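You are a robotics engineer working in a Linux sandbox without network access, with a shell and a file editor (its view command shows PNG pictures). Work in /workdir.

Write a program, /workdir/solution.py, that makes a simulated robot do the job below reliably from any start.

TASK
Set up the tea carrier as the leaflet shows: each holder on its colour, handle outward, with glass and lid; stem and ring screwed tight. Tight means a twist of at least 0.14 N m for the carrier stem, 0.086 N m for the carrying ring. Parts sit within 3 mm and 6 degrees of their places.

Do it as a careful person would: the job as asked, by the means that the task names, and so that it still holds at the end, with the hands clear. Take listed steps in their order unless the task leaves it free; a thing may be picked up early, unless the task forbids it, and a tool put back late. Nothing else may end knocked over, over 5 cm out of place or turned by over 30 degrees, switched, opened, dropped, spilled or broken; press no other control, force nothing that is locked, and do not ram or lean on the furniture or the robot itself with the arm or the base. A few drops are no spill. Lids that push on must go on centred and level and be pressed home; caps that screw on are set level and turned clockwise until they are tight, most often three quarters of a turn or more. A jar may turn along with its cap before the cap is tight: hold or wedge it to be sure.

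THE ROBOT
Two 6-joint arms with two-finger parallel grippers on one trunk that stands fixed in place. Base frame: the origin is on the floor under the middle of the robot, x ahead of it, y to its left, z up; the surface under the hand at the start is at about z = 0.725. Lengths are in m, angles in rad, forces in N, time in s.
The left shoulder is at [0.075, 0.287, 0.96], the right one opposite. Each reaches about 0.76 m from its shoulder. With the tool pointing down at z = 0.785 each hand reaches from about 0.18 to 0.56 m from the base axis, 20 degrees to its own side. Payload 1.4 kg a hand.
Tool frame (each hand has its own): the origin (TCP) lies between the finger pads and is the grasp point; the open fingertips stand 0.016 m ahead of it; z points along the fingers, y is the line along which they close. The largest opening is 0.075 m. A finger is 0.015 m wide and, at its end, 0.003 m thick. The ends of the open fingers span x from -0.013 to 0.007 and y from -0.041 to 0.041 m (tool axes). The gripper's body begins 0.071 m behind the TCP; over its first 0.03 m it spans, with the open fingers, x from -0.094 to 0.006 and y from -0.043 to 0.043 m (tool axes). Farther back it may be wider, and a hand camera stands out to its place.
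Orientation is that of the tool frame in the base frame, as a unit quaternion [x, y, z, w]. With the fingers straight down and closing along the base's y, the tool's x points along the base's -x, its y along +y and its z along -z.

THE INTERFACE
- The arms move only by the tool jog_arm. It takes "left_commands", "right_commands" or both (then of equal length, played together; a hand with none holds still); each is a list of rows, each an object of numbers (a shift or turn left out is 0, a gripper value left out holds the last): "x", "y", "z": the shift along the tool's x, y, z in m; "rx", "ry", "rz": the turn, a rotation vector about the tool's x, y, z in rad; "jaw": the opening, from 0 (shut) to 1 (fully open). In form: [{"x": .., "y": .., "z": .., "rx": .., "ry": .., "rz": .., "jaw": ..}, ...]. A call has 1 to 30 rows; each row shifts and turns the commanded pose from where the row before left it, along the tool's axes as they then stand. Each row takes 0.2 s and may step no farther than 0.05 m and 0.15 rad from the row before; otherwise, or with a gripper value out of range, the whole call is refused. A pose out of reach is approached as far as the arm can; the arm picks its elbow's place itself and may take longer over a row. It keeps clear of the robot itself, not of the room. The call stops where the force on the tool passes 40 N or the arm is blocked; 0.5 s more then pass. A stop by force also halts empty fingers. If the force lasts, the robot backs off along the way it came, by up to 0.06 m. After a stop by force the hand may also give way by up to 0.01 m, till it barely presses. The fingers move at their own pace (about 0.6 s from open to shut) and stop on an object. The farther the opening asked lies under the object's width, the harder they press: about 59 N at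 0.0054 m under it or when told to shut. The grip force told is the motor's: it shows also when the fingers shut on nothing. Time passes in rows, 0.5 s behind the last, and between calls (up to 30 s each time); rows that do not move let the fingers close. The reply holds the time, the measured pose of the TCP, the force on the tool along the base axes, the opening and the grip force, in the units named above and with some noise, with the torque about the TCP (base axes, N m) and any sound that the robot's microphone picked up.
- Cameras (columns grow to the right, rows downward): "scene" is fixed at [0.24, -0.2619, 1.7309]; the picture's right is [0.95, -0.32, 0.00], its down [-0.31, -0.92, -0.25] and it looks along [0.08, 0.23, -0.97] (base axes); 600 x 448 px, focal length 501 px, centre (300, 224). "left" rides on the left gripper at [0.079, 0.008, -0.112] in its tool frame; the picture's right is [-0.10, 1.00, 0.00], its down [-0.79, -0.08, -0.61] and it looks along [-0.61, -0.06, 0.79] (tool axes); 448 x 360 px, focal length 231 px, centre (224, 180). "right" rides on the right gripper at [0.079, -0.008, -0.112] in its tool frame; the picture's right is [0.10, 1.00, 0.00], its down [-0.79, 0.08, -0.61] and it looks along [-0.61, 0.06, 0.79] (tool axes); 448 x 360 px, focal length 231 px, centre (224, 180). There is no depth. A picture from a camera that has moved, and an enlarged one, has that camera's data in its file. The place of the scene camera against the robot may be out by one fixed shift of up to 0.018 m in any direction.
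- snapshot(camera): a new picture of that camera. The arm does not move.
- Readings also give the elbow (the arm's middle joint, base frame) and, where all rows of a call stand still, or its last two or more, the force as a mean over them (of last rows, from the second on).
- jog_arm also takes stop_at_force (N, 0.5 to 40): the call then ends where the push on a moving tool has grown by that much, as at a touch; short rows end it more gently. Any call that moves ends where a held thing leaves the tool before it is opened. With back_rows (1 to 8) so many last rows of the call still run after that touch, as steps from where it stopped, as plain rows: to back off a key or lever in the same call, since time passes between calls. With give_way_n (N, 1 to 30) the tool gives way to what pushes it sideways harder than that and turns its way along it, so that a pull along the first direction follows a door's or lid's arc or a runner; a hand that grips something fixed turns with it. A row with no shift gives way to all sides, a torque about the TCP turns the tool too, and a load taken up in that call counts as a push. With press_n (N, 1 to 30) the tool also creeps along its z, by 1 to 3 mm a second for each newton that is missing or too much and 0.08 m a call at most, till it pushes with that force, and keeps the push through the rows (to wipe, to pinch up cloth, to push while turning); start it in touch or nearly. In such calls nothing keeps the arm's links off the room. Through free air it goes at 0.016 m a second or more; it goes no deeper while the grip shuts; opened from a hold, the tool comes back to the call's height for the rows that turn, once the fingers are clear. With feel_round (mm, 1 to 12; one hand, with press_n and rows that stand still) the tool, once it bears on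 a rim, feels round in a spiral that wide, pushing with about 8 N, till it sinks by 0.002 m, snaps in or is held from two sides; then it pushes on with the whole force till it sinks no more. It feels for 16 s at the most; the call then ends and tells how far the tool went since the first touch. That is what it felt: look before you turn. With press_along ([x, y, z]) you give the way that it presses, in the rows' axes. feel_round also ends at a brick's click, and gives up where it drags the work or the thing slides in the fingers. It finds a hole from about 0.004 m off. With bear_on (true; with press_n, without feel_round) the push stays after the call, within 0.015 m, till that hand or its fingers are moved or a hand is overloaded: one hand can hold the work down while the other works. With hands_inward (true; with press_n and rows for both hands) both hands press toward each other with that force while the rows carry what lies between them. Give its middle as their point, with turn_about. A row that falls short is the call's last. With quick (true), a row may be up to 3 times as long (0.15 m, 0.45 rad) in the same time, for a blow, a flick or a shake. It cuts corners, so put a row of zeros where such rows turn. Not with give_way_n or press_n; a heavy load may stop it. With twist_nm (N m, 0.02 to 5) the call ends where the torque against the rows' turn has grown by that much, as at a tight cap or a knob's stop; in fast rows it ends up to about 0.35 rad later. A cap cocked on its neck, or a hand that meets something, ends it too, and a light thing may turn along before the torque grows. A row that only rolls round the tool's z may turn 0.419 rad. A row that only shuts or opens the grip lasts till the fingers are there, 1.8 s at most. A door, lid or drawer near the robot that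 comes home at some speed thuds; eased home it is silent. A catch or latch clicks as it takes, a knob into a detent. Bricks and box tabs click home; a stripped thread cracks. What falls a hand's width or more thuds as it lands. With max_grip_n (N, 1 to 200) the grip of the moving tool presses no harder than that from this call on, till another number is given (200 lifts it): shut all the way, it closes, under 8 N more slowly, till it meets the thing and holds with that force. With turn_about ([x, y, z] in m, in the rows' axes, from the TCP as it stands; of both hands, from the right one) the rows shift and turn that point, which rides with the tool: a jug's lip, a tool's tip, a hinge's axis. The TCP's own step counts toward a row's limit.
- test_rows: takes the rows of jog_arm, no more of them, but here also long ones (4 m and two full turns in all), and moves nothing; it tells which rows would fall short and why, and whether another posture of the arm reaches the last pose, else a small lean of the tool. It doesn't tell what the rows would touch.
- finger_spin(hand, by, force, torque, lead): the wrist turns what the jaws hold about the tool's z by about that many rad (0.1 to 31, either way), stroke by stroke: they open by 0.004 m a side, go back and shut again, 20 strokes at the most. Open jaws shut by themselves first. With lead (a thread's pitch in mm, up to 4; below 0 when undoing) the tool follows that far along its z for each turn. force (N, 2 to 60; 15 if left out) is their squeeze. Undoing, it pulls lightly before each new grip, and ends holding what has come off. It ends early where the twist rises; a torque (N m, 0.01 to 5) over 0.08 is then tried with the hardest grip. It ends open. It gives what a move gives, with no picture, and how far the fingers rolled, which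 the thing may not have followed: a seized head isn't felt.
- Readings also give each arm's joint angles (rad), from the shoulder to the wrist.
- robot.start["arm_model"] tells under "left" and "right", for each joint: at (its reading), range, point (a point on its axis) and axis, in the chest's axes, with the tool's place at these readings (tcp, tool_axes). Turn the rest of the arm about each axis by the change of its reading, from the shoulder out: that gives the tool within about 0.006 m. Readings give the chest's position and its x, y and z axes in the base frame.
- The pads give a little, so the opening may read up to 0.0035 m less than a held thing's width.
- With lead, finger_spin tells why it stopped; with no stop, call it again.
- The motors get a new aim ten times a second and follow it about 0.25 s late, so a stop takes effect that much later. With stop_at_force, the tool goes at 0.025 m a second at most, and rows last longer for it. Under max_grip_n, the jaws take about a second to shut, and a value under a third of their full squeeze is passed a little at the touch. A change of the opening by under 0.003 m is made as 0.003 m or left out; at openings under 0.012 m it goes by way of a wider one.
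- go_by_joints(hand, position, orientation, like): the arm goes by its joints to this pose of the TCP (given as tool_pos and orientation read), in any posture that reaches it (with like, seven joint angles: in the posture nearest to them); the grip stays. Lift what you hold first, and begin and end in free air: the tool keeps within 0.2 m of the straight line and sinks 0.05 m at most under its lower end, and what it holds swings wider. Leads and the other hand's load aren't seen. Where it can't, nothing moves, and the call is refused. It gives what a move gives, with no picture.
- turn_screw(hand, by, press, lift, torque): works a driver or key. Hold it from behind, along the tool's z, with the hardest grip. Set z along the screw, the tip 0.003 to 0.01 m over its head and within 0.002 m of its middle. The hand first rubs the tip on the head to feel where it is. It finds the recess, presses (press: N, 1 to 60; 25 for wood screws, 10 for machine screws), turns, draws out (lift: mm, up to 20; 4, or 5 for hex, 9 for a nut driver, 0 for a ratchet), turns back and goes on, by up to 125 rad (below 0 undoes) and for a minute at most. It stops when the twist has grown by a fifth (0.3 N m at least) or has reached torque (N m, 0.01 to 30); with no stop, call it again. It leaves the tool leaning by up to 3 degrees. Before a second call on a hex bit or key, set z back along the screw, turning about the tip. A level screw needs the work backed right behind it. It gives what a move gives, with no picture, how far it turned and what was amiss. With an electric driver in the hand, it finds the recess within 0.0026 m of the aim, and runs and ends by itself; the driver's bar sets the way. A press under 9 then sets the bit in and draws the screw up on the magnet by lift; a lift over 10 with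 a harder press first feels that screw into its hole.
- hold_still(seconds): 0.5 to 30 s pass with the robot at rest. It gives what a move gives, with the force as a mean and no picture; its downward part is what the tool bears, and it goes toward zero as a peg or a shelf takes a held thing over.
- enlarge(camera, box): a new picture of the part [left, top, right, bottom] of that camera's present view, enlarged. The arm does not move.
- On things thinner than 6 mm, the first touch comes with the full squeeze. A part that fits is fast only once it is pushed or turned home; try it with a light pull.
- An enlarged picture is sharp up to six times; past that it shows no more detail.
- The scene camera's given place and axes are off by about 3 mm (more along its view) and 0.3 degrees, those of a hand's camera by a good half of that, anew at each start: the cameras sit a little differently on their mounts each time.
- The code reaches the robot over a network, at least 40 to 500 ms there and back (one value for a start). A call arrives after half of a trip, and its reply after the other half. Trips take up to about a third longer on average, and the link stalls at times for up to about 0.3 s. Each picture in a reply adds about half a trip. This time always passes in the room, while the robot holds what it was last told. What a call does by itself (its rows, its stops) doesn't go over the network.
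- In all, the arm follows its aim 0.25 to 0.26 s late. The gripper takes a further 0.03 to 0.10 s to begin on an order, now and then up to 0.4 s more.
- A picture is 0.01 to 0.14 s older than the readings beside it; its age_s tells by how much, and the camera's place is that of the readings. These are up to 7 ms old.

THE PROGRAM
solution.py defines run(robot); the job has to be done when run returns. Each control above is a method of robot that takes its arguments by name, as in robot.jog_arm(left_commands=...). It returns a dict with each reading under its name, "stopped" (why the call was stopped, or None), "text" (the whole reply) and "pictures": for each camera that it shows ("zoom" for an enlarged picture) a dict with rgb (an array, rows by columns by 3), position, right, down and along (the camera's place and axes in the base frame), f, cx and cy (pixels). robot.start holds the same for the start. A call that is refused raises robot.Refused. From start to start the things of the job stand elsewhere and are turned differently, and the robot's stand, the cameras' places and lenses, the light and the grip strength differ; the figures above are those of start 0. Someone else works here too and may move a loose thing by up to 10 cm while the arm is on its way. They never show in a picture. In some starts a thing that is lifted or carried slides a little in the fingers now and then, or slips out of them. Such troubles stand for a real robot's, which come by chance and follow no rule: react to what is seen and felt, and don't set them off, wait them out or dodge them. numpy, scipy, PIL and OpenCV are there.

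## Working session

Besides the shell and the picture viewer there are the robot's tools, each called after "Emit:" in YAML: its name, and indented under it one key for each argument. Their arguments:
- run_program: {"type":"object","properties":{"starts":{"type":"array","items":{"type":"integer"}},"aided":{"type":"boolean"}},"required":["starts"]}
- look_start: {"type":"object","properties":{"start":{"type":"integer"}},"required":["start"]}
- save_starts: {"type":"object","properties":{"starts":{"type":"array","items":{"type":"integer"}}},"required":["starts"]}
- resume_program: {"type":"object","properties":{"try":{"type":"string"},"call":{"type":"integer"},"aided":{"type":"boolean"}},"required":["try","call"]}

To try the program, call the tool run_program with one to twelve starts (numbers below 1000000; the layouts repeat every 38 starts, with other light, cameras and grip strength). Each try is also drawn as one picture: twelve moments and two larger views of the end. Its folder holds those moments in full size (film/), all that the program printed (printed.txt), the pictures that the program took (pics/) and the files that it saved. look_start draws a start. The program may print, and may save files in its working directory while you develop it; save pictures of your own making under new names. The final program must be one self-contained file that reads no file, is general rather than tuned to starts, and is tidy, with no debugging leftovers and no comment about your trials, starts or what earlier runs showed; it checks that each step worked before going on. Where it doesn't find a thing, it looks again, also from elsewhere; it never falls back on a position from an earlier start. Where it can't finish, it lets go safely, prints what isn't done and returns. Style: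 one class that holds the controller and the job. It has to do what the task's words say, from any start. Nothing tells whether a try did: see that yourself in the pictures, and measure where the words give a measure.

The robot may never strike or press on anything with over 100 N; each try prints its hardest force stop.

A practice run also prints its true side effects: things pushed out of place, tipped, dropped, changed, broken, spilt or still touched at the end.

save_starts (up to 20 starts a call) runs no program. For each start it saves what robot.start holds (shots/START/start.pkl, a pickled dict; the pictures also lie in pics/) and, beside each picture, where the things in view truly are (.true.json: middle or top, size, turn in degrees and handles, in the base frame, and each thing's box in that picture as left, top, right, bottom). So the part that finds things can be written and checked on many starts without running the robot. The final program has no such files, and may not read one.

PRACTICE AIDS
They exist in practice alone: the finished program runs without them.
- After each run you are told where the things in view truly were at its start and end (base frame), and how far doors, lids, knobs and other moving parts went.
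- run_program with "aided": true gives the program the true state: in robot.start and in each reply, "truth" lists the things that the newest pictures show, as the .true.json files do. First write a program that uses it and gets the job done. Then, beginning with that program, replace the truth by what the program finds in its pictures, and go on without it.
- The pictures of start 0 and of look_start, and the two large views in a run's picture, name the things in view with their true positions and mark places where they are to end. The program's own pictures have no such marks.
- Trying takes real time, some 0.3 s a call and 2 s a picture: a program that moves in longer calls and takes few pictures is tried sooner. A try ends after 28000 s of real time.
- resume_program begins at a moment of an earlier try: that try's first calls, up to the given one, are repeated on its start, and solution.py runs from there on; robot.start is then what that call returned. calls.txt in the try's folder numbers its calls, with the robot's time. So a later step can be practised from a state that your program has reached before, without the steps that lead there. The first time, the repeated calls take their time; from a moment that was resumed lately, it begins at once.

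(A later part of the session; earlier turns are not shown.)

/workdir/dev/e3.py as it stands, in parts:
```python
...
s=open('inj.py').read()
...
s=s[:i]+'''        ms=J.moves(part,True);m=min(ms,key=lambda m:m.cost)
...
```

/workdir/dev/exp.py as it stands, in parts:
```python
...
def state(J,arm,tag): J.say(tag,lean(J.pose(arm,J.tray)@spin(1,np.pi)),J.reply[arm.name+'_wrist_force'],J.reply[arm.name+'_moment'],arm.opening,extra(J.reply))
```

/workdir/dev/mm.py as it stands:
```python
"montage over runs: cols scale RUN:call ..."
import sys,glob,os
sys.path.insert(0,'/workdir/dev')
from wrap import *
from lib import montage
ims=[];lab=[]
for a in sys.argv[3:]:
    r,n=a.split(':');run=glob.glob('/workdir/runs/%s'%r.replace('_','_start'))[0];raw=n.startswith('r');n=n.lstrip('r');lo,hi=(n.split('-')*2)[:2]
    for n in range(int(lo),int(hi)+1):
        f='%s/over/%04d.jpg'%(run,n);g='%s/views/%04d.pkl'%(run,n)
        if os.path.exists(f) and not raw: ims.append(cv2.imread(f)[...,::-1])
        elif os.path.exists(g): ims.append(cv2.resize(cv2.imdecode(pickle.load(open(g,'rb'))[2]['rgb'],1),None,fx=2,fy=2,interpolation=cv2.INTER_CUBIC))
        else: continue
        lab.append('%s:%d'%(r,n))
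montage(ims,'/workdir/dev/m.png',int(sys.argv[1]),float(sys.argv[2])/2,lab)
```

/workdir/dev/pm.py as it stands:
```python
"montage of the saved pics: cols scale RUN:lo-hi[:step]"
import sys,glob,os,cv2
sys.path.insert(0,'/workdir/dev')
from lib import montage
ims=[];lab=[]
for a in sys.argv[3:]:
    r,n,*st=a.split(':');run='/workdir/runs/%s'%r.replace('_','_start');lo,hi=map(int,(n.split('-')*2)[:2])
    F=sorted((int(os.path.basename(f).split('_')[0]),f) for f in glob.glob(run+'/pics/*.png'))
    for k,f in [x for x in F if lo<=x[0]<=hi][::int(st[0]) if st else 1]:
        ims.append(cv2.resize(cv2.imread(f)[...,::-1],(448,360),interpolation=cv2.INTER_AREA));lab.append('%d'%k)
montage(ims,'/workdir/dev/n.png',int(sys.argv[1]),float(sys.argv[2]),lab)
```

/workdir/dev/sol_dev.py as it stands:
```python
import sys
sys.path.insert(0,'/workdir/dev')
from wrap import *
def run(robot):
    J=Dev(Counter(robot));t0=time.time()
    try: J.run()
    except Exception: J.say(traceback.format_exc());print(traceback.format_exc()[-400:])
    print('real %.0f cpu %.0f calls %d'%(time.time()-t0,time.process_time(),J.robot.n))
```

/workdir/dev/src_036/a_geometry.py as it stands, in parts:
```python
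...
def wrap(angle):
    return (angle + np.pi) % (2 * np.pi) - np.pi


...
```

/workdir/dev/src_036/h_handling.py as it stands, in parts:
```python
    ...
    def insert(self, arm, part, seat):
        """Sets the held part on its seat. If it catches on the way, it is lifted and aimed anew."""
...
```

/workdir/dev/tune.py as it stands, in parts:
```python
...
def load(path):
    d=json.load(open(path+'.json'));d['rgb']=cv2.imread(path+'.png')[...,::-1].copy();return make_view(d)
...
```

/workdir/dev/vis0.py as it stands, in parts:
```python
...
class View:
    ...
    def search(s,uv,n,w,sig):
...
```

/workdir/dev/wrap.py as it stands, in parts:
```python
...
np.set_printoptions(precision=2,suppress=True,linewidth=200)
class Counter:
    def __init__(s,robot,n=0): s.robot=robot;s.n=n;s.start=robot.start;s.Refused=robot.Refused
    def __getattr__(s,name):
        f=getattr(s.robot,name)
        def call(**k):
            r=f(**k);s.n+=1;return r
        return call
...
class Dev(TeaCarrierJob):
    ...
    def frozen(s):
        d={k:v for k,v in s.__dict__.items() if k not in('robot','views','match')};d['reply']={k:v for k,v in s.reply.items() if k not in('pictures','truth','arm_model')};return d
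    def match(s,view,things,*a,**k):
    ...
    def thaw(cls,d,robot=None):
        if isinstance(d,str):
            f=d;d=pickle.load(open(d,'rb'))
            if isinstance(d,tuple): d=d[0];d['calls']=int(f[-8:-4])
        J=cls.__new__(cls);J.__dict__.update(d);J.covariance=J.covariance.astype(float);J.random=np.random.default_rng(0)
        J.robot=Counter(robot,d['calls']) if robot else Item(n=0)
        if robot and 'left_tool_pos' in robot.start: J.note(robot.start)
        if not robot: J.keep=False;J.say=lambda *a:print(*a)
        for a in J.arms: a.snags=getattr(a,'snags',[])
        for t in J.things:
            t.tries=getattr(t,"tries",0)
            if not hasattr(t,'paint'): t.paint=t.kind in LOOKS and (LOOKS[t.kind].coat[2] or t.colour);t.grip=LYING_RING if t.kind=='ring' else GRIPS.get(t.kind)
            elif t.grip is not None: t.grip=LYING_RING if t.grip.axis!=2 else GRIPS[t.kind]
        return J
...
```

View /workdir/dev/n.png

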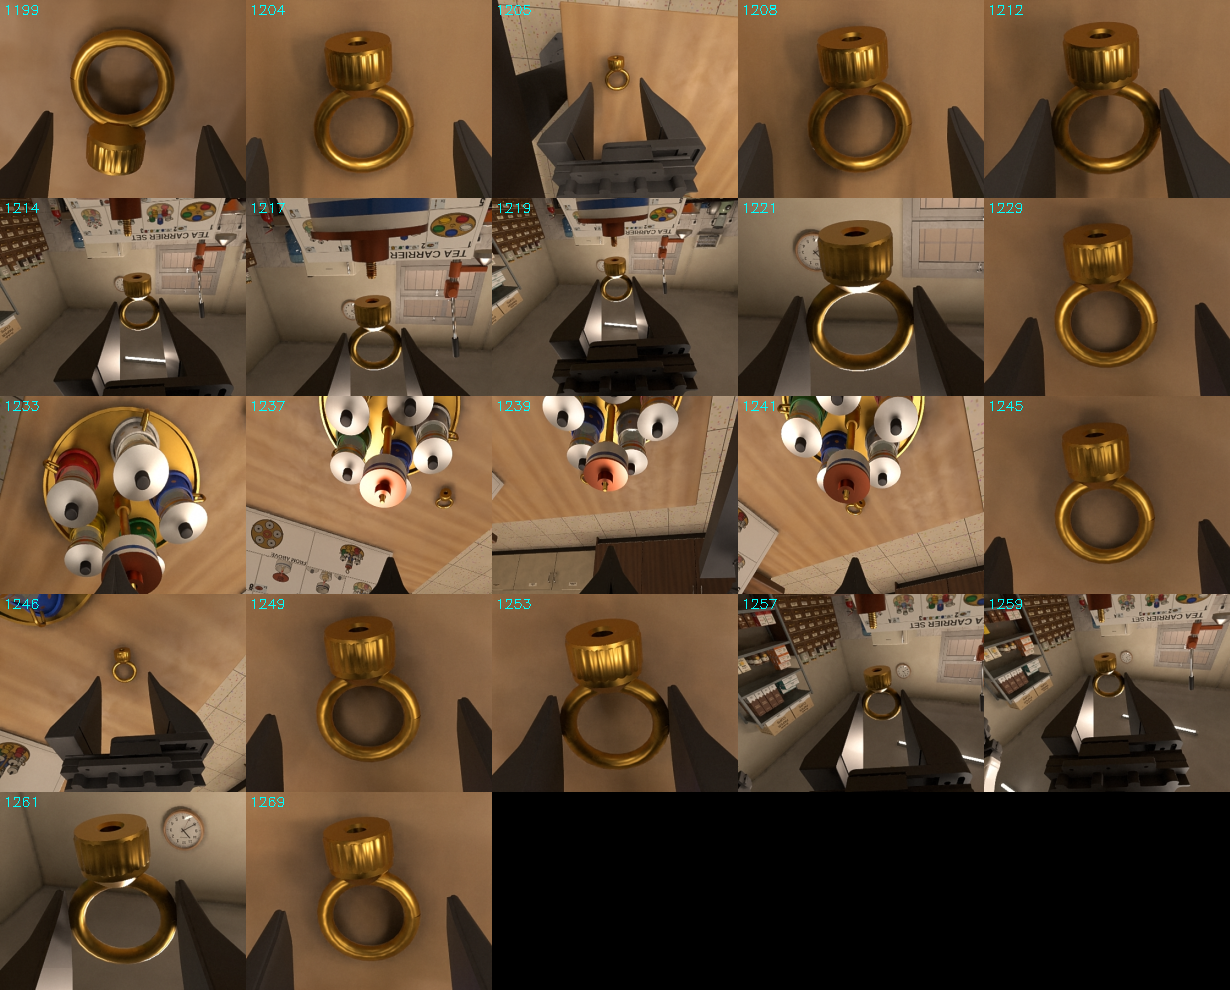

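```bash
cd /workdir; grep -l "tray is not where" runs/03*/log.txt; for r in runs/03[245]_*; do python - $r <<'E'
import sys,re
L=open(sys.argv[1]+'/log.txt').read()
if 'CHECKPOINT ring' in L:
    L=L[L.index('CHECKPOINT ring'):];L=L[:L.index('SEATED')] if 'SEATED' in L else L
    out=[];lines=L.splitlines()
    for a,b in zip(lines,lines[1:]):
        if ' follow ' in a and ' follow ' in b and a.split()[3]==b.split()[3]:
            out.append(b.split()[3]+' '+','.join(m[0][0]+m[1] for m in re.findall(r'(\w+):0(\.\d+)',b)))
    print(sys.argv[1][5:].replace('start',''),' | '.join(out))
E
done
```

```text
runs/030_start38/log.txt
runs/031_start41/log.txt
runs/034_start116/log.txt
runs/034_start87/log.txt
032_20 811 b.84,c.74 | 813 s.54,b.81,c.71 | 817 b.62,c.70
032_21 828 c.74 | 831 b.73,c.55 | 835 b.70,c.55
032_22 707 b.79,c.68 | 709 s.48,b.67,c.68 | 713 b.69,c.59
032_23 727 s.48,b.75,c.74 | 730 s.36,b.72,c.63 | 733 b.70,c.54
032_24 863 b.62,c.57 | 865 s.47,b.64,c.55 | 869 b.61,c.52
032_25 778 b.66,c.59 | 780 b.59,c.63 | 783 b.67,c.39
032_27 754 s.39,b.73,c.73 | 756 s.36,b.70,c.71 | 761 b.53,c.49
032_78 798 b.55,c.67 | 801 s.52,b.62,c.51
032_90 793 b.60,c.61 | 795 s.55,b.64,c.65 | 801 b.66,c.57
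034_102 947 b.75,c.73 | 950 s.52,b.60,c.63 | 956 b.70,c.59
034_116 805 b.65,c.63 | 808 s.39,b.61,c.68 | 813 b.71,c.60
034_128 793 s.46,c.71 | 795 s.53,b.60,c.67 | 799 b.57,c.63
034_133 935 s.34,c.53 | 938 b.58,c.48 | 945 b.67,c.56
034_140 990 b.74,c.75 | 992 s.57,b.63,c.65 | 996 b.68,c.67
034_58 811 b.71,c.69 | 814 s.50,b.77,c.63 | 821 b.71,c.60
034_59 896 b.40,c.66 | 898 s.33,b.64,c.62 | 905 c.50 | 908 s.60,b.58,c.63 | 912 b.62,c.50
034_62 841 b.77,c.69 | 844 s.56,b.69,c.68
034_79 850 b.69,c.62 | 853 s.39,b.58,c.68 | 857 b.65,c.64
034_87 811 c.54 | 813 s.46,b.64,c.60 | 819  | 858 s.35,c.62 | 861 s.51,b.58,c.64 | 869 b.66,c.59
035_28 809 b.66,c.62 | 811 s.33,b.55,c.51 | 816 b.67,c.53
035_29 746 c.74 | 748 s.60,b.65,c.75 | 753 b.73,c.63
035_30 838 b.79,c.77 | 841 s.58,b.68,c.74
035_31 755 s.31,b.77,c.70 | 757 s.40,b.68,c.62 | 763 b.59,c.65
035_32 738 t.77,h.66,h.58,g.58,g.62,l.76,l.87,l.76,l.79,s.77,b.76,c.71 | 741 t.75,h.62,h.57,g.62,g.63,l.74,l.86,l.74,l.75,s.80,b.76,c.71 | 745 t.76,h.47,g.59,g.64,l.81,l.74,l.69,b.73,c.69
035_33 752 b.57,c.75 | 755 s.52,b.60,c.70 | 758 b.69,c.47
035_34 738 b.70,c.73 | 741 b.64,c.76 | 747 b.70,c.68
035_35 790 c.75 | 792 s.51,b.66,c.63 | 797 b.68,c.66
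035_36 884 b.46,c.65 | 887 s.34,b.66,c.52 | 892 s.42,c.69 | 894 s.30,b.71,c.56 | 899 b.59,c.49
035_37 800 t.77,h.69,h.61,h.64,g.60,g.61,g.59,l.79,l.86,l.76,l.83,s.74,b.68,c.72 | 802 t.76,h.66,h.62,h.62,g.60,g.60,g.48,l.77,l.83,l.74,l.81,s.82,b.72,c.71 | 805 t.75,h.57,h.63,g.56,g.51,l.84,l.85,l.75,l.79,s.78,b.76,c.67
```

```bash
cd /workdir; for r in runs/02[6-9]_* runs/03[0-5]_*; do [ -f $r/log.txt ] && python - $r <<'E'
import sys,re
lines=open(sys.argv[1]+'/log.txt').read().splitlines()
for i,l in enumerate(lines):
    if 'MISHAP' in l and ('left the tool' in l or 'does not show in the hand' in l):
        k=max([j for j in range(i) if ' PLAN ' in lines[j]] or [0]);name=' '.join(lines[k].split()[3:7])
        op=max([j for j in range(i) if 'opening' in lines[j]] or [0])
        so=[x for x in lines[i:i+80] if 'SOUGHT' in x and 'True' in x][:1]
        row=re.search(r'row (\d+)',l)
        print(sys.argv[1][5:].replace('start',''),name.replace(' for the','')[:16],'calls since grasp',int(l.split()[0])-int(lines[op].split()[0]),'t',int(l.split()[1][1:])-int(lines[op].split()[1][1:]),'row',row and row[1],re.sub(r'.*True','',so[0]) if so else '')
E
done
```

```text
026_13 holder white calls since grasp 1 t 2 row 7 
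026_14 lid white calls since grasp 1 t 3 row 6 
026_15 holder green calls since grasp 3 t 5 row 9 
026_6 ring right 5.971 calls since grasp 1 t 3 row 7 
027_15 holder red calls since grasp 1 t 3 row 6  0.9 [351.4  78.1 725. ] [ 0.  0. 54.]
027_15 holder red calls since grasp 1 t 2 row 7  0.85 [346.4  42.  725. ] [ 0.  0. 30.]
027_17 holder red calls since grasp 1 t 2 row 7  0.64 [491.2  87.3 725. ] [ 0.  0. 90.]
027_4 holder yellow calls since grasp 3 t 5 row 5  0.89 [279.1 189.2 725. ] [ 0.  0. -6.]
027_4 holder yellow calls since grasp 3 t 4 row 5  0.0 [657.2 298.  782.7] [-73.3  53.7  33.4]
028_6 ring right 6.163 calls since grasp 1 t 3 row 4  0.68 [ 593.5 -337.7  738.5] [100.   26.8  21.5]
030_44 stem right 0.140 calls since grasp 1 t 3 row 6 
030_53 cover left 3.894 calls since grasp 3 t 6 row 15  0.76 [407.7  44.9 725. ] [0. 0. 0.]
031_45 holder red calls since grasp 3 t 5 row 8  0.81 [337.4  38.1 725. ] [ 0.  0. 36.]
031_52 holder blue calls since grasp 3 t 6 row 8  0.89 [463.8  15.3 725. ] [ 0.  0. 48.]
031_54 holder green calls since grasp 3 t 6 row 6  0.86 [251.8  94.4 725. ] [ 0.  0. 18.]
031_55 lid blue calls since grasp 3 t 6 row 8  0.87 [546.3  48.2 725. ] [0. 0. 0.]
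034_102 holder white calls since grasp 3 t 7 row 4  0.87 [423.4 241.7 725. ] [  0.   0. -72.]
034_59 bowl left 1.1486 calls since grasp 3 t 6 row 8  0.92 [491.7 102.7 725. ] [0. 0. 0.]
034_59 ring left 1.0131 calls since grasp 3 t 6 row 6  0.68 [358.7 143.4 738.5] [102.5  -5.4  -4.3]
```

```bash
cd /workdir; ls runs/036_start75/pics | grep png | sort -n | awk -F_ '$1>755 && $1<815' | tr '\n' ' ' | sed 's/_zoom.png//g'; sed -n '722,745p' runs/036_start75/calls.txt | tr '\n' ';'; python dev/pm.py 5 0.55 036_75:773-806
```

```text
757 761 770 774 776 778 782 783_left.png 786 790 792 795_left.png 798 802 804 806 808 810 812 814 722 1468.2 s jog_arm;723 1470.2 s jog_arm;724 1476.4 s jog_arm;725 1476.5 s enlarge;726 1476.8 s snapshot;727 1479.1 s jog_arm;728 1481.6 s jog_arm;729 1481.7 s enlarge;730 1483.5 s jog_arm;731 1485.2 s jog_arm;732 1486.8 s jog_arm;733 1486.9 s enlarge;734 1493.9 s jog_arm;735 1494.0 s enlarge;736 1497.4 s jog_arm;737 1498.2 s jog_arm;738 1498.3 s snapshot;739 1501.4 s jog_arm;740 1503.1 s jog_arm;741 1503.2 s enlarge;742 1509.7 s jog_arm;743 1514.3 s jog_arm;744 1514.4 s enlarge;745 1518.5 s jog_arm;
```

View /workdir/dev/n.png

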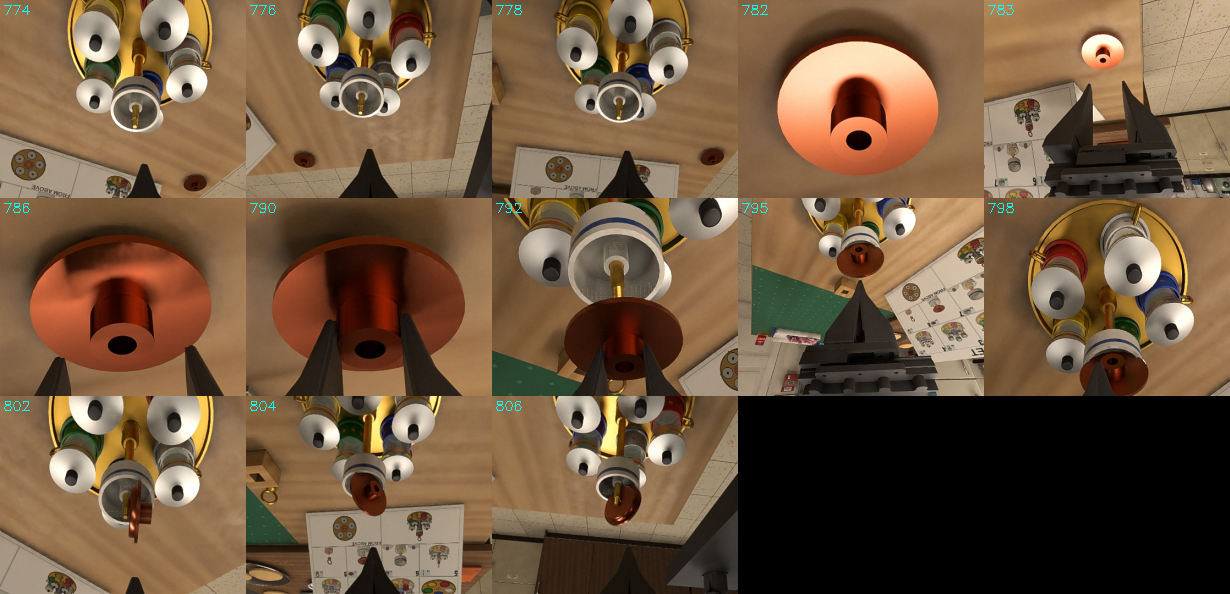

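```bash
cd /workdir; cp dev/sol_dev.py solution.py
```

```text
(no output)
```

Emit:
run_program:
  starts: [75,223]
  aided: true

```text
start 75: the program ran to its end; ended at 2022 s after 1015 calls; force stops 0; side effects: none; picture: runs/037_start75/film.png
truly, at the start (base frame, m): tea carrier middle [0.362, -0.048, 0.734], turned -89.0 degrees; red glass holder middle [0.357, 0.128, 0.743], turned 35.0 degrees; tea lid middle [0.558, 0.143, 0.738], turned -89.0 degrees; yellow glass holder middle [0.263, 0.221, 0.743], turned 43.0 degrees; small tea glass middle [0.314, -0.22, 0.764], turned 156.0 degrees; tea lid middle [0.519, 0.05, 0.738], turned -81.0 degrees; green glass holder middle [0.257, 0.115, 0.743], turned 44.0 degrees; small tea glass middle [0.48, -0.21, 0.764], turned 94.0 degrees; tea lid middle [0.553, -0.032, 0.738], turned -108.0 degrees; blue glass holder middle [0.464, 0.137, 0.743], turned 56.0 degrees; small tea glass middle [0.26, -0.315, 0.764], turned 63.0 degrees; tea lid middle [0.558, -0.139, 0.738], turned 109.0 degrees; white glass holder middle [0.348, 0.218, 0.743], turned -87.0 degrees; small tea glass middle [0.359, -0.34, 0.764], turned 64.0 degrees; tea lid middle [0.636, -0.34, 0.738], turned -127.0 degrees; carrier sugar bowl middle [0.478, 0.231, 0.74], turned -7.0 degrees
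truly, at the end (base frame, m): tea carrier middle [0.362, -0.048, 0.734], turned -89.0 degrees; red glass holder middle [0.288, -0.049, 0.747], turned -176.0 degrees; small tea glass middle [0.34, 0.015, 0.772], turned 18.0 degrees; tea lid middle [0.415, -0.008, 0.819], turned -112.0 degrees; yellow glass holder middle [0.34, -0.118, 0.747], turned -107.0 degrees; small tea glass middle [0.416, -0.086, 0.772], turned 170.0 degrees; tea lid middle [0.417, -0.086, 0.819], turned -96.0 degrees; green glass holder middle [0.422, -0.09, 0.747], turned -35.0 degrees; small tea glass middle [0.296, -0.049, 0.772], turned 125.0 degrees; tea lid middle [0.342, -0.11, 0.819], turned -126.0 degrees; blue glass holder middle [0.421, -0.004, 0.747], turned 37.0 degrees; small tea glass middle [0.414, -0.008, 0.772], turned 89.0 degrees; tea lid middle [0.297, -0.05, 0.819], turned 129.0 degrees; white glass holder middle [0.338, 0.023, 0.747], turned 109.0 degrees; small tea glass middle [0.342, -0.111, 0.772], turned 115.0 degrees; tea lid middle [0.342, 0.016, 0.819], turned -92.0 degrees
Mishap: the holder for the red place is not where it was
Mishap: the right arm was stopped: stopped in row 5 (right hand): the held thing left the tool; the commanded pose is now the measured one
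The stem is tight at 0.34 N m
The ring is tight at 0.36 N m
Not done: nothing
real 3458 cpu 292 calls 1015

start 223: the program ran to its end; ended at 3748 s after 1533 calls; force stops 0; side effects: none; picture: runs/037_start223/film.png
truly, at the start (base frame, m): tea carrier middle [0.332, -0.093, 0.734], turned -91.0 degrees; red glass holder middle [0.359, 0.062, 0.743], turned 8.0 degrees; small tea glass middle [0.238, -0.28, 0.764], turned -91.0 degrees; tea lid middle [0.548, 0.136, 0.738], turned -152.0 degrees; yellow glass holder middle [0.258, 0.165, 0.743], turned 170.0 degrees; small tea glass middle [0.55, -0.345, 0.764], turned -21.0 degrees; tea lid middle [0.567, 0.007, 0.738], turned -72.0 degrees; green glass holder middle [0.256, 0.072, 0.743], turned 26.0 degrees; small tea glass middle [0.421, -0.272, 0.764], turned 11.0 degrees; tea lid middle [0.531, -0.08, 0.738], turned -69.0 degrees; blue glass holder middle [0.461, 0.074, 0.743], turned 73.0 degrees; small tea glass middle [0.219, -0.352, 0.764], turned -166.0 degrees; tea lid middle [0.533, -0.165, 0.738], turned -91.0 degrees; white glass holder middle [0.359, 0.209, 0.743], turned -124.0 degrees; small tea glass middle [0.299, -0.373, 0.764], turned -106.0 degrees; tea lid middle [0.515, -0.245, 0.738], turned 67.0 degrees
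truly, at the end (base frame, m): tea carrier middle [0.334, -0.093, 0.734], turned -92.0 degrees; red glass holder middle [0.259, -0.09, 0.747], turned 177.0 degrees; small tea glass middle [0.315, -0.03, 0.772], turned -129.0 degrees; tea lid middle [0.388, -0.056, 0.819], turned -144.0 degrees; yellow glass holder middle [0.308, -0.162, 0.747], turned -110.0 degrees; small tea glass middle [0.311, -0.155, 0.772], turned 31.0 degrees; tea lid middle [0.315, -0.031, 0.819], turned -87.0 degrees; green glass holder middle [0.392, -0.138, 0.747], turned -38.0 degrees; small tea glass middle [0.268, -0.091, 0.772], turned 54.0 degrees; tea lid middle [0.386, -0.133, 0.819], turned -65.0 degrees; blue glass holder middle [0.395, -0.051, 0.747], turned 37.0 degrees; small tea glass middle [0.385, -0.133, 0.772], turned -169.0 degrees; tea lid middle [0.31, -0.155, 0.819], turned -78.0 degrees; white glass holder middle [0.313, -0.021, 0.747], turned 106.0 degrees; small tea glass middle [0.388, -0.056, 0.772], turned -83.0 degrees; tea lid middle [0.268, -0.092, 0.819], turned 97.0 degrees
Mishap: the tray is not where it was
Mishap: the holder for the white place is not where it was
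Mishap: the tray is not where it was
Mishap: the holder for the white place is not where it was
Mishap: the lid for the blue place does not go into its place
Mishap: the lid for the blue place does not go into its place
Mishap: the lid for the blue place does not go into its place
Mishap: the bowl is not where it was
The stem is tight at 0.31 N m
Mishap: the bowl does not go into its place
Mishap: the tray is not where it was
Mishap: the tray is not where it was
The ring is tight at 0.31 N m
Not done: nothing
real 6728 cpu 518 calls 1533
```

```bash
cd /workdir; grep -n "MISHAP\|JUDGED\|PLAN\|CHECKP" runs/037_start223/log.txt | cut -c1-130 | sed 's/ for the//; s/ place / /' | awk 'NR<=60'; python - <<'E'
import sys
sys.path.insert(0,'/workdir/dev')
from wrap import *
for r in ('037_start223','037_start75','035_start33','035_start31'):
    for cp in ('holder','ring'):
        J=Dev.thaw('/workdir/runs/%s/cp_%s.pkl'%(r,cp))
        for a in J.arms: print(r,cp,a.name[0],np.degrees(J.state[a.slot][:12]).round(1),(J.state[a.parent.slot]*[1e3,1e3,1e3,57,57,57]).round(1),(J.state[a.camera.slot]*[1e3,1e3,1e3,57,57,57]).round(1))
E
```

```text
59:92 t200 CHECKPOINT holder
60:92 t200 PLAN holder blue left 2.5557958401479617 seat 4.999999999999992
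78:111 t264 MISHAP the tray is not where it was
90:135 t327 PLAN holder blue right 2.6976025086398723 seat 14.97765172727548
93:139 t340 MISHAP the holder white is not where it was
100:162 t412 PLAN holder white left 2.657398423434023 seat 0.0
130:197 t501 MISHAP the tray is not where it was
135:208 t533 PLAN holder white left 5.478140275175707 seat 3.6778222059606276
137:213 t551 MISHAP the holder white is not where it was
151:231 t605 PLAN holder white right 3.365181999260291 seat 8.21808007011256
171:255 t684 JUDGED holder white True 0.71 [0.5 0.3 0. ] [-0.  -0.1  0.3] 0.2
172:255 t684 PLAN holder blue right 2.668931120667087 seat 10.087377878604553
190:277 t736 JUDGED holder blue True 0.64 [-0.7  0.3 -0.1] [-0.1 -0.1 -0.2] 0.24
191:277 t736 PLAN holder yellow right 3.153122613270654 seat 9.999999999999975
194:281 t747 PLAN holder red right 3.2609522820283385 seat 4.999999999999992
216:307 t816 JUDGED holder red True 0.59 [ 0.8 -0.4 -0.1] [ 0.2 -0.1 -0.3] 0.3
217:307 t816 PLAN holder green right 3.2292049046689257 seat 14.999999999999996
237:330 t868 JUDGED holder green True 0.59 [-0.3  0.2  0.2] [ 0.  -0.2  0.1] 0.14
238:330 t868 PLAN holder yellow right 3.2149023028591746 seat 15.03163111946308
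255:351 t914 JUDGED holder yellow True 0.64 [-0.1 -0.4  0.2] [-0.1  0.  -0.3] 0.15
260:358 t933 JUDGED holder red True 0.74 [ 0.7 -0.3 -0.5] [-0.  -0.2 -1.6] 0.31
261:358 t933 JUDGED holder yellow True 0.75 [-0.3 -0.6 -0.2] [-0.1 -0.1 -0.2] 0.25
262:358 t933 JUDGED holder green True 0.73 [-0.4  0.1 -0.4] [-0.1 -0.1  0.1] 0.19
263:358 t933 JUDGED holder blue True 0.74 [-0.6  0.2 -0.4] [ 0.1 -0.  -0.4] 0.26
264:358 t933 JUDGED holder white True 0.74 [ 0.7  0.  -0.1] [ 0.2 -0.2  0.1] 0.24
265:358 t933 CHECKPOINT glass
266:358 t933 PLAN glass red right 0.00413415390992314 seat 0.0
288:384 t998 JUDGED glass red True 0.65 [-0.1  0.1 -0.2] [   0.3   -0.2 -140.1] 0.09
289:384 t998 PLAN glass blue right 0.03594412382691433 seat 0.0
310:409 t1061 JUDGED glass blue True 0.61 [-0.5  0.3 -0. ] [  0.    0.2 -20. ] 0.19
311:409 t1061 PLAN glass white right 0.12050237113917434 seat 0.0
330:432 t1116 JUDGED glass white True 0.58 [ 0.4  0.3 -0. ] [   0.3   -0.1 -140. ] 0.18
331:432 t1116 PLAN glass green right 0.10366852311333585 seat 4.999999999999992
351:456 t1174 JUDGED glass green True 0.6 [-0.8  0.1 -0. ] [-0.1  0.1 29.7] 0.26
352:456 t1174 PLAN glass yellow right 0.21661457730920125 seat 15.000000000000018
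373:481 t1233 JUDGED glass yellow True 0.61 [-0.6  0.4 -0.1] [ -0.   -0.  159.9] 0.24
377:488 t1253 JUDGED glass red True 0.6 [-0.  -0.1 -0.4] [   0.5   -0.3 -140.1] 0.14
378:488 t1253 JUDGED glass yellow True 0.63 [-0.2  0.2 -0.2] [ -0.6   0.1 159.9] 0.13
379:488 t1253 JUDGED glass green True 0.7 [-0.7 -0.1 -0.3] [-0.2 -0.1 29.8] 0.26
380:488 t1253 JUDGED glass blue True 0.62 [-0.4  0.4 -0.1] [  0.    0.2 -20. ] 0.19
381:488 t1253 JUDGED glass white True 0.63 [0.3 0.7 0. ] [   0.4    0.2 -140. ] 0.25
382:488 t1253 CHECKPOINT lid
383:488 t1253 PLAN lid red right 1.2016707712543944 seat 4.999999999999992
404:512 t1313 JUDGED lid red True 0.76 [-0.6  0.7 -0.1] [   0.3    0.1 -149.9] 0.33
405:512 t1313 PLAN lid yellow right 1.4490766400492856 seat 15.000000000000018
423:534 t1367 JUDGED lid yellow True 0.74 [ 0.2 -0.4  0.3] [ -0.2   0.  120. ] 0.18
424:534 t1367 PLAN lid blue left 1.4778597127409172 seat 15.000000000000018
426:539 t1385 PLAN lid blue left 1.4788956215545463 seat 15.107123046819988
499:610 t1565 MISHAP the lid blue does not go into its place
510:633 t1620 JUDGED lid red True 0.88 [-0.6  0.8  0.5] [  -0.2    0.  -149.8] 0.36
511:633 t1620 JUDGED lid yellow True 0.85 [ 0.2 -0.5  0.6] [  0.2   0.2 120. ] 0.26
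512:633 t1620 PLAN lid blue left 1.4778825576814412 seat 9.968793215547551
566:687 t1757 MISHAP the lid blue does not go into its place
577:709 t1812 JUDGED lid red True 0.86 [-0.6  0.9  0.6] [  -0.3   -0.  -149.8] 0.41
578:709 t1812 JUDGED lid yellow True 0.85 [ 0.2 -0.4  0.6] [  0.2   0.4 120.1] 0.27
579:709 t1812 PLAN lid green right 1.5019548769336697 seat 20.00000000000001
600:734 t1871 JUDGED lid green True 0.73 [0.9 0.2 0. ] [-0.1  0.  39.8] 0.3
601:734 t1871 PLAN lid blue left 1.5372711244871213 seat 5.005781854427458
687:820 t2102 MISHAP the lid blue does not go into its place
699:844 t2163 JUDGED lid red True 0.88 [-0.6  0.8  0.6] [  -0.4   -0.  -149.7] 0.38Traceback (most recent call last):
  File "<stdin>", line 6, in <module>
  File "/workdir/dev/wrap.py", line 71, in thaw
    f=d;d=pickle.load(open(d,'rb'))
          ~~~~~~~~~~~^^^^^^^^^^^^^^
AttributeError: Can't get attribute 'Refused' on <module '__main__' from '<stdin>'>
```

```bash
cd /workdir; python - <<'E'
s=open('dev/wrap.py').read()
s=s.replace("class Counter:","import __main__\nif not hasattr(__main__,'Refused'): __main__.Refused=type('Refused',(Exception,),{})\nclass Counter:",1)
s=s.replace("not in('robot','views','match')","not in('robot','views','match','mishaps')")
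s=s.replace("        if robot and 'left_tool_pos'","        J.mishaps=(RuntimeError,ValueError,cv2.error)+((robot.Refused,) if robot else ())\n        if robot and 'left_tool_pos'")
open('dev/wrap.py','w').write(s)
E
python - <<'E'
import sys
sys.path.insert(0,'/workdir/dev')
from wrap import *
for r in ('037_start223','037_start75','035_start33'):
    for cp in ('holder','lid','ring'):
        J=Dev.thaw('/workdir/runs/%s/cp_%s.pkl'%(r,cp))
        for a in J.arms: print(r,cp,a.name[0],np.degrees(J.state[a.slot][:12]).round(1),(J.state[a.parent.slot]*[1e3,1e3,1e3,57,57,57]).round(1),(J.state[a.camera.slot]*[1e3,1e3,1e3,57,57,57]).round(1))
E
sed -n '1,78p' runs/037_start223/log.txt | grep -v "^92 t[0-9]* \(holder\|lid\|glass\|bowl\|cover\|stem\|ring\)" | cut -c1-170
```

```text
037_start223 holder l [ 1.5 -1.4  1.3  1.   0.3 -0.3  0.   0.   0.1  0.6 -0.  -0. ] [ 3.1  7.1  0.9 -0.1  0.   0. ] [ 0.2 -1.1 -0.3  0.4  0.   0. ]
037_start223 holder r [ 2.1  0.4 -0.6 -0.8  0.6 -0.8  0.  -0.   0.   0.7  0.1 -0. ] [-3.  -7.9 -1.7 -0.4 -0.4  0. ] [-0.2  0.6 -1.  -0.1 -0.  -0. ]
037_start223 lid l [ 1.4 -1.4  1.   1.3  0.5 -0.3  0.   0.1  0.1  1.   0.1  0. ] [ 1.   7.2 -1.3 -0.3  0.1  0. ] [ 0.2  0.  -0.5  0.4  0.1  0.1]
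037_start223 lid r [ 2.1  0.4 -0.6 -0.9  0.7 -0.9  0.   0.   0.   0.7  0.6 -0. ] [-4.1 -7.  -1.7 -0.2 -0.7  0. ] [-0.3  0.5 -0.9 -0.1  0.1 -0. ]
037_start223 ring l [ 0.9 -2.3  1.7  1.6  0.8  0.2  0.   0.1  0.   1.2  0.3  0. ] [ 4.4  5.5 -3.8 -0.2  0.2 -0. ] [ 1.3 -0.5  0.1  0.1 -0.2  0.1]
037_start223 ring r [ 2.1  0.4 -0.6 -0.8  0.7 -0.9  0.   0.   0.   0.7  0.5  0. ] [-3.7 -6.6 -1.9 -0.2 -0.7  0. ] [ 0.   0.5 -0.8 -0.1  0.  -0. ]
037_start75 holder l [-1.  -0.3  0.3 -1.6  0.8  1.3  0.   0.   0.   0.   0.  -0. ] [-1.5 -1.2 -1.6  0.2 -0.3 -0. ] [-0.7 -0.2  0.5 -0.  -0.  -0. ]
037_start75 holder r [-0.8 -0.1  0.3  1.  -0.5  1.3  0.   0.   0.   0.4 -0.   0. ] [ 1.4  1.3 -1.5 -0.4 -0.4 -0. ] [-0.3 -0.9  0.8  0.   0.2  0. ]
037_start75 lid l [-0.8 -0.2  0.4 -1.6  0.7  1.3  0.   0.  -0.   0.1  0.2  0. ] [-3.2 -2.4 -2.3  0.1 -0.5 -0. ] [-1.  -0.2  0.4  0.  -0.  -0. ]
037_start75 lid r [-0.8 -0.1  0.5  1.  -0.3  1.5  0.   0.  -0.   0.5  0.2  0. ] [ 1.1  0.8 -2.  -0.3 -0.7 -0. ] [-0.5 -1.2  1.2 -0.   0.3  0.1]
037_start75 ring l [-0.8 -0.1  0.3 -1.6  0.7  1.3  0.   0.  -0.   0.1  0.2  0. ] [-3.  -2.  -2.2  0.1 -0.6 -0. ] [-1.2 -0.2  0.6  0.  -0.  -0. ]
037_start75 ring r [-0.8  0.1  0.4  1.  -0.3  1.6  0.   0.  -0.   0.5  0.2 -0. ] [ 1.5  0.6 -2.3 -0.3 -0.7 -0. ] [-0.3 -1.1  1.  -0.   0.2  0.1]
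035_start33 holder l [ 1.4  0.4  0.4  2.5  1.3 -0.1  0.   0.  -0.1  0.6  0.1  0. ] [ 2.  -2.5 -2.8  0.  -0.3  0. ] [ 2.9  1.5  0.2  0.1 -0.1 -0. ]
035_start33 holder r [ 0.5  0.2 -0.1 -1.   0.5 -1.1  0.   0.  -0.   0.6  0.  -0. ] [-2.   1.7 -1.1 -0.3 -0.5  0. ] [-0.4  0.9  0.6  0.2  0.1 -0. ]
035_start33 lid l [ 1.3  0.2  0.5  2.3  1.2  0.7  0.   0.  -0.1  0.7 -0.8  0. ] [ 0.2 -1.1 -2.6  0.2 -0.7  0. ] [ 2.2  0.3 -0.2 -0.   0.1 -0. ]
035_start33 lid r [ 0.9  0.1 -0.4 -0.8  0.7 -0.7  0.   0.1  0.   0.6  0.2 -0. ] [-2.4 -0.7 -2.4 -0.2 -0.7  0. ] [-0.8  1.2  1.2  0.1  0.2  0.1]
035_start33 ring l [ 1.   0.5  0.3  2.3  1.2  1.3  0.   0.  -0.   0.4 -0.5  0. ] [ 0.6 -0.7 -2.3  0.2 -1.   0. ] [ 2.   0.3 -0.1 -0.1 -0.   0.1]
035_start33 ring r [ 1.   0.5 -0.6 -0.8  0.7 -0.9  0.   0.   0.   0.5  0.3 -0. ] [-2.7 -1.2 -1.9 -0.2 -0.7  0. ] [-0.5  1.2  1.3  0.1  0.2  0.1]
10 t18 follow 10 [0, 395, 360, 384, 328, 371, 357, 377, 0, 0, 0, 432, 442, 0] 0.7s tray:0.33 [-7.7 10.   4.9]
12 t21 follow 12 [563, 574, 580, 542, 565, 574, 562, 569, 573, 578, 537, 570, 551, 576] 1.0s tray:0.35 [ 1.7  0.9 -0.1]
14 t25 follow 14 [544, 594, 589, 591, 587, 580, 541, 588, 590, 539, 588, 532, 586, 533] 0.9s tray:0.37 [-3.9  0.4 -1.4]
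16 t30 follow 16 [608, 626, 642, 632, 613, 606, 638, 626, 627, 626, 635, 625, 616, 620] 1.0s tray:0.36 [-3.3  3.4 -2.8]
18 t37 follow 18 [543, 546, 483, 511, 523, 546, 550, 500, 551, 538, 539, 548, 549, 546] 1.0s tray:0.32 [ 1.  -0.9  0.8]
20 t44 follow 20 [608, 603, 678, 599, 633, 639, 612, 615, 638, 620, 643, 634, 679, 629] 1.0s tray:0.41 [0.1 3.3 0.5]
22 t49 follow 22 [562, 563, 564, 564, 565, 568, 544, 547, 544, 562, 561, 567, 568, 545] 1.0s tray:0.33 [-0.4  0.3 -0. ]
24 t54 follow 24 [591, 587, 603, 606, 581, 627, 593, 618, 582, 581, 614, 585, 589, 591] 1.0s tray:0.34 [-1.4 -1.6  0.1]
28 t68 follow 28 [972, 1077, 1086, 1066, 820, 846, 876, 847, 734, 719, 787, 650, 753, 1084] 0.8s tray:0.75 [-1.4  1.6 -2.4]
30 t71 follow 30 [1313, 1312, 1297, 1309, 1306, 1293, 1320, 1301, 1317, 668, 1307, 906, 1310, 1077] 1.0s tray:0.74 [ 1.3 -1.5 -1. ]
32 t76 follow 32 [1293, 1293, 1293, 1254, 1291, 1290, 1291, 1288, 1254, 1296, 1270, 1299, 696, 1296] 1.0s tray:0.73 [1.1 0.9 0.4]
34 t84 follow 34 [689, 1152, 1159, 1133, 1132, 1148, 1151, 688, 1149, 1151, 1151, 1153, 1150, 1152] 0.9s tray:0.70 [ 2.5 -1.3  1.2]
36 t89 follow 36 [1217, 1217, 1228, 1215, 1223, 1229, 1217, 1220, 1210, 1220, 1216, 1218, 1215, 699] 0.9s tray:0.73 [-7.4  1.7 -0.1]
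38 t97 follow 38 [1182, 1182, 1181, 1183, 1179, 1182, 1181, 1182, 1183, 1183, 1186, 1182, 1182, 1183] 0.9s tray:0.70 [-0.6  0.2 -0.1]
40 t102 follow 40 [1254, 1254, 1255, 1253, 1254, 1253, 1254, 1261, 1250, 1260, 1248, 1250, 1254, 1254] 0.9s tray:0.74 [ 0.1 -0.1  0.1]
42 t110 follow 42 [1198, 1199, 1192, 1197, 1205, 1198, 1208, 1199, 1193, 1207, 1195, 1193, 1197, 1195] 0.9s tray:0.73 [ 0.5 -0.3 -0. ]
92 t200 CHECKPOINT holder
92 t200 PLAN holder for the blue place left 2.5557958401479617 seat 4.999999999999992
96 t232 follow 96 [152, 132, 0, 0, 0] 0.2s holder:0.34 [4.5 2.7 0.3]
98 t236   miss [ 0.74 -0.23  0.1  -0.33  0.13  0.12]
99 t236 follow 99 [0, 115, 0, 115, 0] 0.2s holder:0.25 [0.9 1.7 0.4]
99 t236   turned holder for the blue place 6 0.48 0.22
100 t240   at [-1.25 -0.04 -0.78  0.2   0.29  0.28]
101 t242   opening 0.0467 22.7
103 t244 follow 103 [80, 126, 0, 0, 100, 106, 103, 0, 0, 0, 0, 109, 0, 0, 0, 89, 54, 83, 0, 0, 53, 114, 120, 99, 0, 0] 0.9s holder:0.43 [-2.8  1.6  5.6]
103 t244   low [22 22 22 22 22 35 35 35 35 35] [0 0 0 0 0 0 0 0 0 0] 21
105 t249 follow 105 [130, 133, 136, 0, 170, 27, 100, 89, 90, 169, 0, 0, 0, 0, 69, 81, 122, 72, 0, 138, 0, 0, 89, 0, 114, 133] 0.9s holder:0.48 [-0.1  0.7  0.9]
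105 t249 follow 105 [0, 188] 0.1s tray:0.28 [ 0.6  5.4 -0.1]
106 t253   miss [-0.22  0.1  -2.85 -0.39  0.56  0.29]
107 t256   miss [ 0.44  0.8  -2.07  0.15 -0.05  0.1 ]
108 t259   miss [-0.62  1.35 -2.01  0.58 -0.21  0.17]
109 t261   miss [-1.69  0.49 -2.34  0.3   0.26 -0.23]
110 t264   miss [-0.6   0.33 -1.95 -0.29  0.27 -0.21]
111 t264 follow 111 [129, 136, 152, 61, 65, 129, 0, 105, 82, 123, 0, 105, 130, 62, 68, 0, 0, 79, 0, 93, 185, 0, 60, 83, 50, 101] 0.9s holder:0.51 [-0.  -0.4 -0.2]
111 t264 follow 111 [0, 0] 0.1s tray:0.00 [0. 0. 0.]
111 t264 MISHAP the tray is not where it was
```

```bash
cd /workdir; python dev/mm.py 3 1.0 037_223:12 037_223:16 037_223:20 037_223:30 037_223:99 037_223:111; python - <<'E'
import pickle,sys
sys.path.insert(0,'/workdir/dev')
from wrap import *
for n in (12,30):
    d,name,pic=pickle.load(open('/workdir/runs/037_start223/views/%04d.pkl'%n,'rb'));print(name,{k:v for k,v in pic.items() if k!='rgb'},[a.lens for a in d['arms']])
E
```

```text
left {'position': array([0.27, 0.1 , 1.06]), 'right': array([0.99, 0.16, 0.05]), 'down': array([ 0.05, -0.55,  0.84]), 'along': array([ 0.16, -0.82, -0.55]), 'f': 542.4, 'cx': 220.2, 'cy': 422.1, 'age_s': 0.078} [namespace(f=231.3, centre=array([224., 180.]), size=array([448, 360])), namespace(f=231.3, centre=array([224., 180.]), size=array([448, 360]))]
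right {'position': array([ 0.24, -0.23,  1.09]), 'right': array([-0.84,  0.54, -0.01]), 'down': array([0.37, 0.6 , 0.71]), 'along': array([ 0.38,  0.59, -0.71]), 'f': 602.8, 'cx': 214.0, 'cy': 454.8, 'age_s': 0.098} [namespace(f=231.3, centre=array([224., 180.]), size=array([448, 360])), namespace(f=231.3, centre=array([224., 180.]), size=array([448, 360]))]
```

View /workdir/dev/m.png

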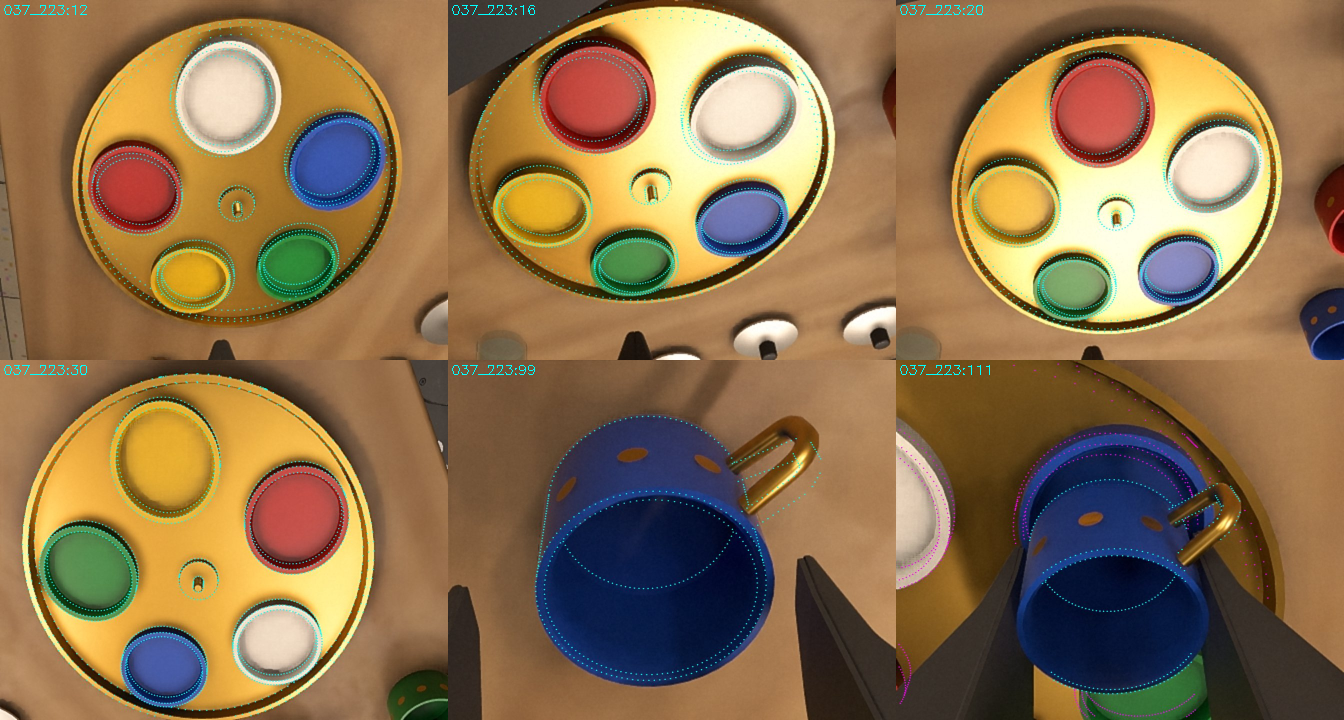

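```bash
cd /workdir; for r in runs/03[0-7]_*; do [ -f $r/log.txt ] && python - $r <<'E'
import sys,re
L=open(sys.argv[1]+'/log.txt').read();L=L[:L.index('CHECKPOINT')] if 'CHECKPOINT' in L else L
s=[float(x) for x in re.findall(r'tray:(\d\.\d+)',L)]
if s and min(s)<0.62: print(sys.argv[1][5:].replace('start',''),' '.join('%.0f'%(100*x) for x in s))
E
done; ls runs/03[0-7]_*/log.txt | wc -l; python dev/mm.py 2 1.3 037_223:r4-9 037_223:10; ls runs/037_start223/views | head -5
```

```text
030_46 58 62 64 63 59 60 65 62 71 71 68 66 67 66 70 68
030_48 61 61 60 58 55 62 57 55 77 78 76 74 74 73 72 75
030_49 65 64 61 63 63 62 64 64 78 77 77 74 73 74 75 75
030_56 65 69 69 68 67 68 70 69 66 66 64 62 66 61 61 64
031_43 71 72 69 70 71 72 70 71 66 64 60 59 61 61 64 61
031_45 64 71 70 69 67 61 68 69 76 76 72 73 68 73 74 74
031_50 73 75 65 73 71 73 70 60 72 73 68 57 43 70 69 71
031_52 69 71 68 70 70 70 70 69 67 66 65 62 66 61 62 64
032_24 60 59 61 62 61 61 60 63 68 66 67 63 64 62 65 68
032_78 62 64 64 63 61 62 63 64 74 73 71 69 68 71 68 69
034_116 51 57 57 56 55 55 58 57 76 75 73 73 71 75 72 76
034_133 69 68 66 69 68 66 68 67 65 62 59 61 60 61 63 63
034_59 56 60 58 61 61 59 61 59 70 69 66 64 65 64 66 67
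034_79 65 64 61 63 64 63 64 65 64 63 62 61 60 59 61 60
034_87 65 63 61 63 63 63 64 65 77 76 73 72 73 73 73 73
035_29 47 69 74 73 64 75 73 75 68 66 67 62 60 67 67 64
035_30 73 75 73 71 73 72 73 76 55 64 65 68 63 67 72 72
035_31 61 67 66 66 69 62 65 64 76 75 75 71 71 70 73 71
035_33 41 51 49 59 65 55 64 52 74 73 73 69 69 71 69 71
037_223 33 35 37 36 32 41 33 34 75 74 73 70 73 70 74 73
56
0004.pkl
0006.pkl
0008.pkl
0010.pkl
0012.pkl
```

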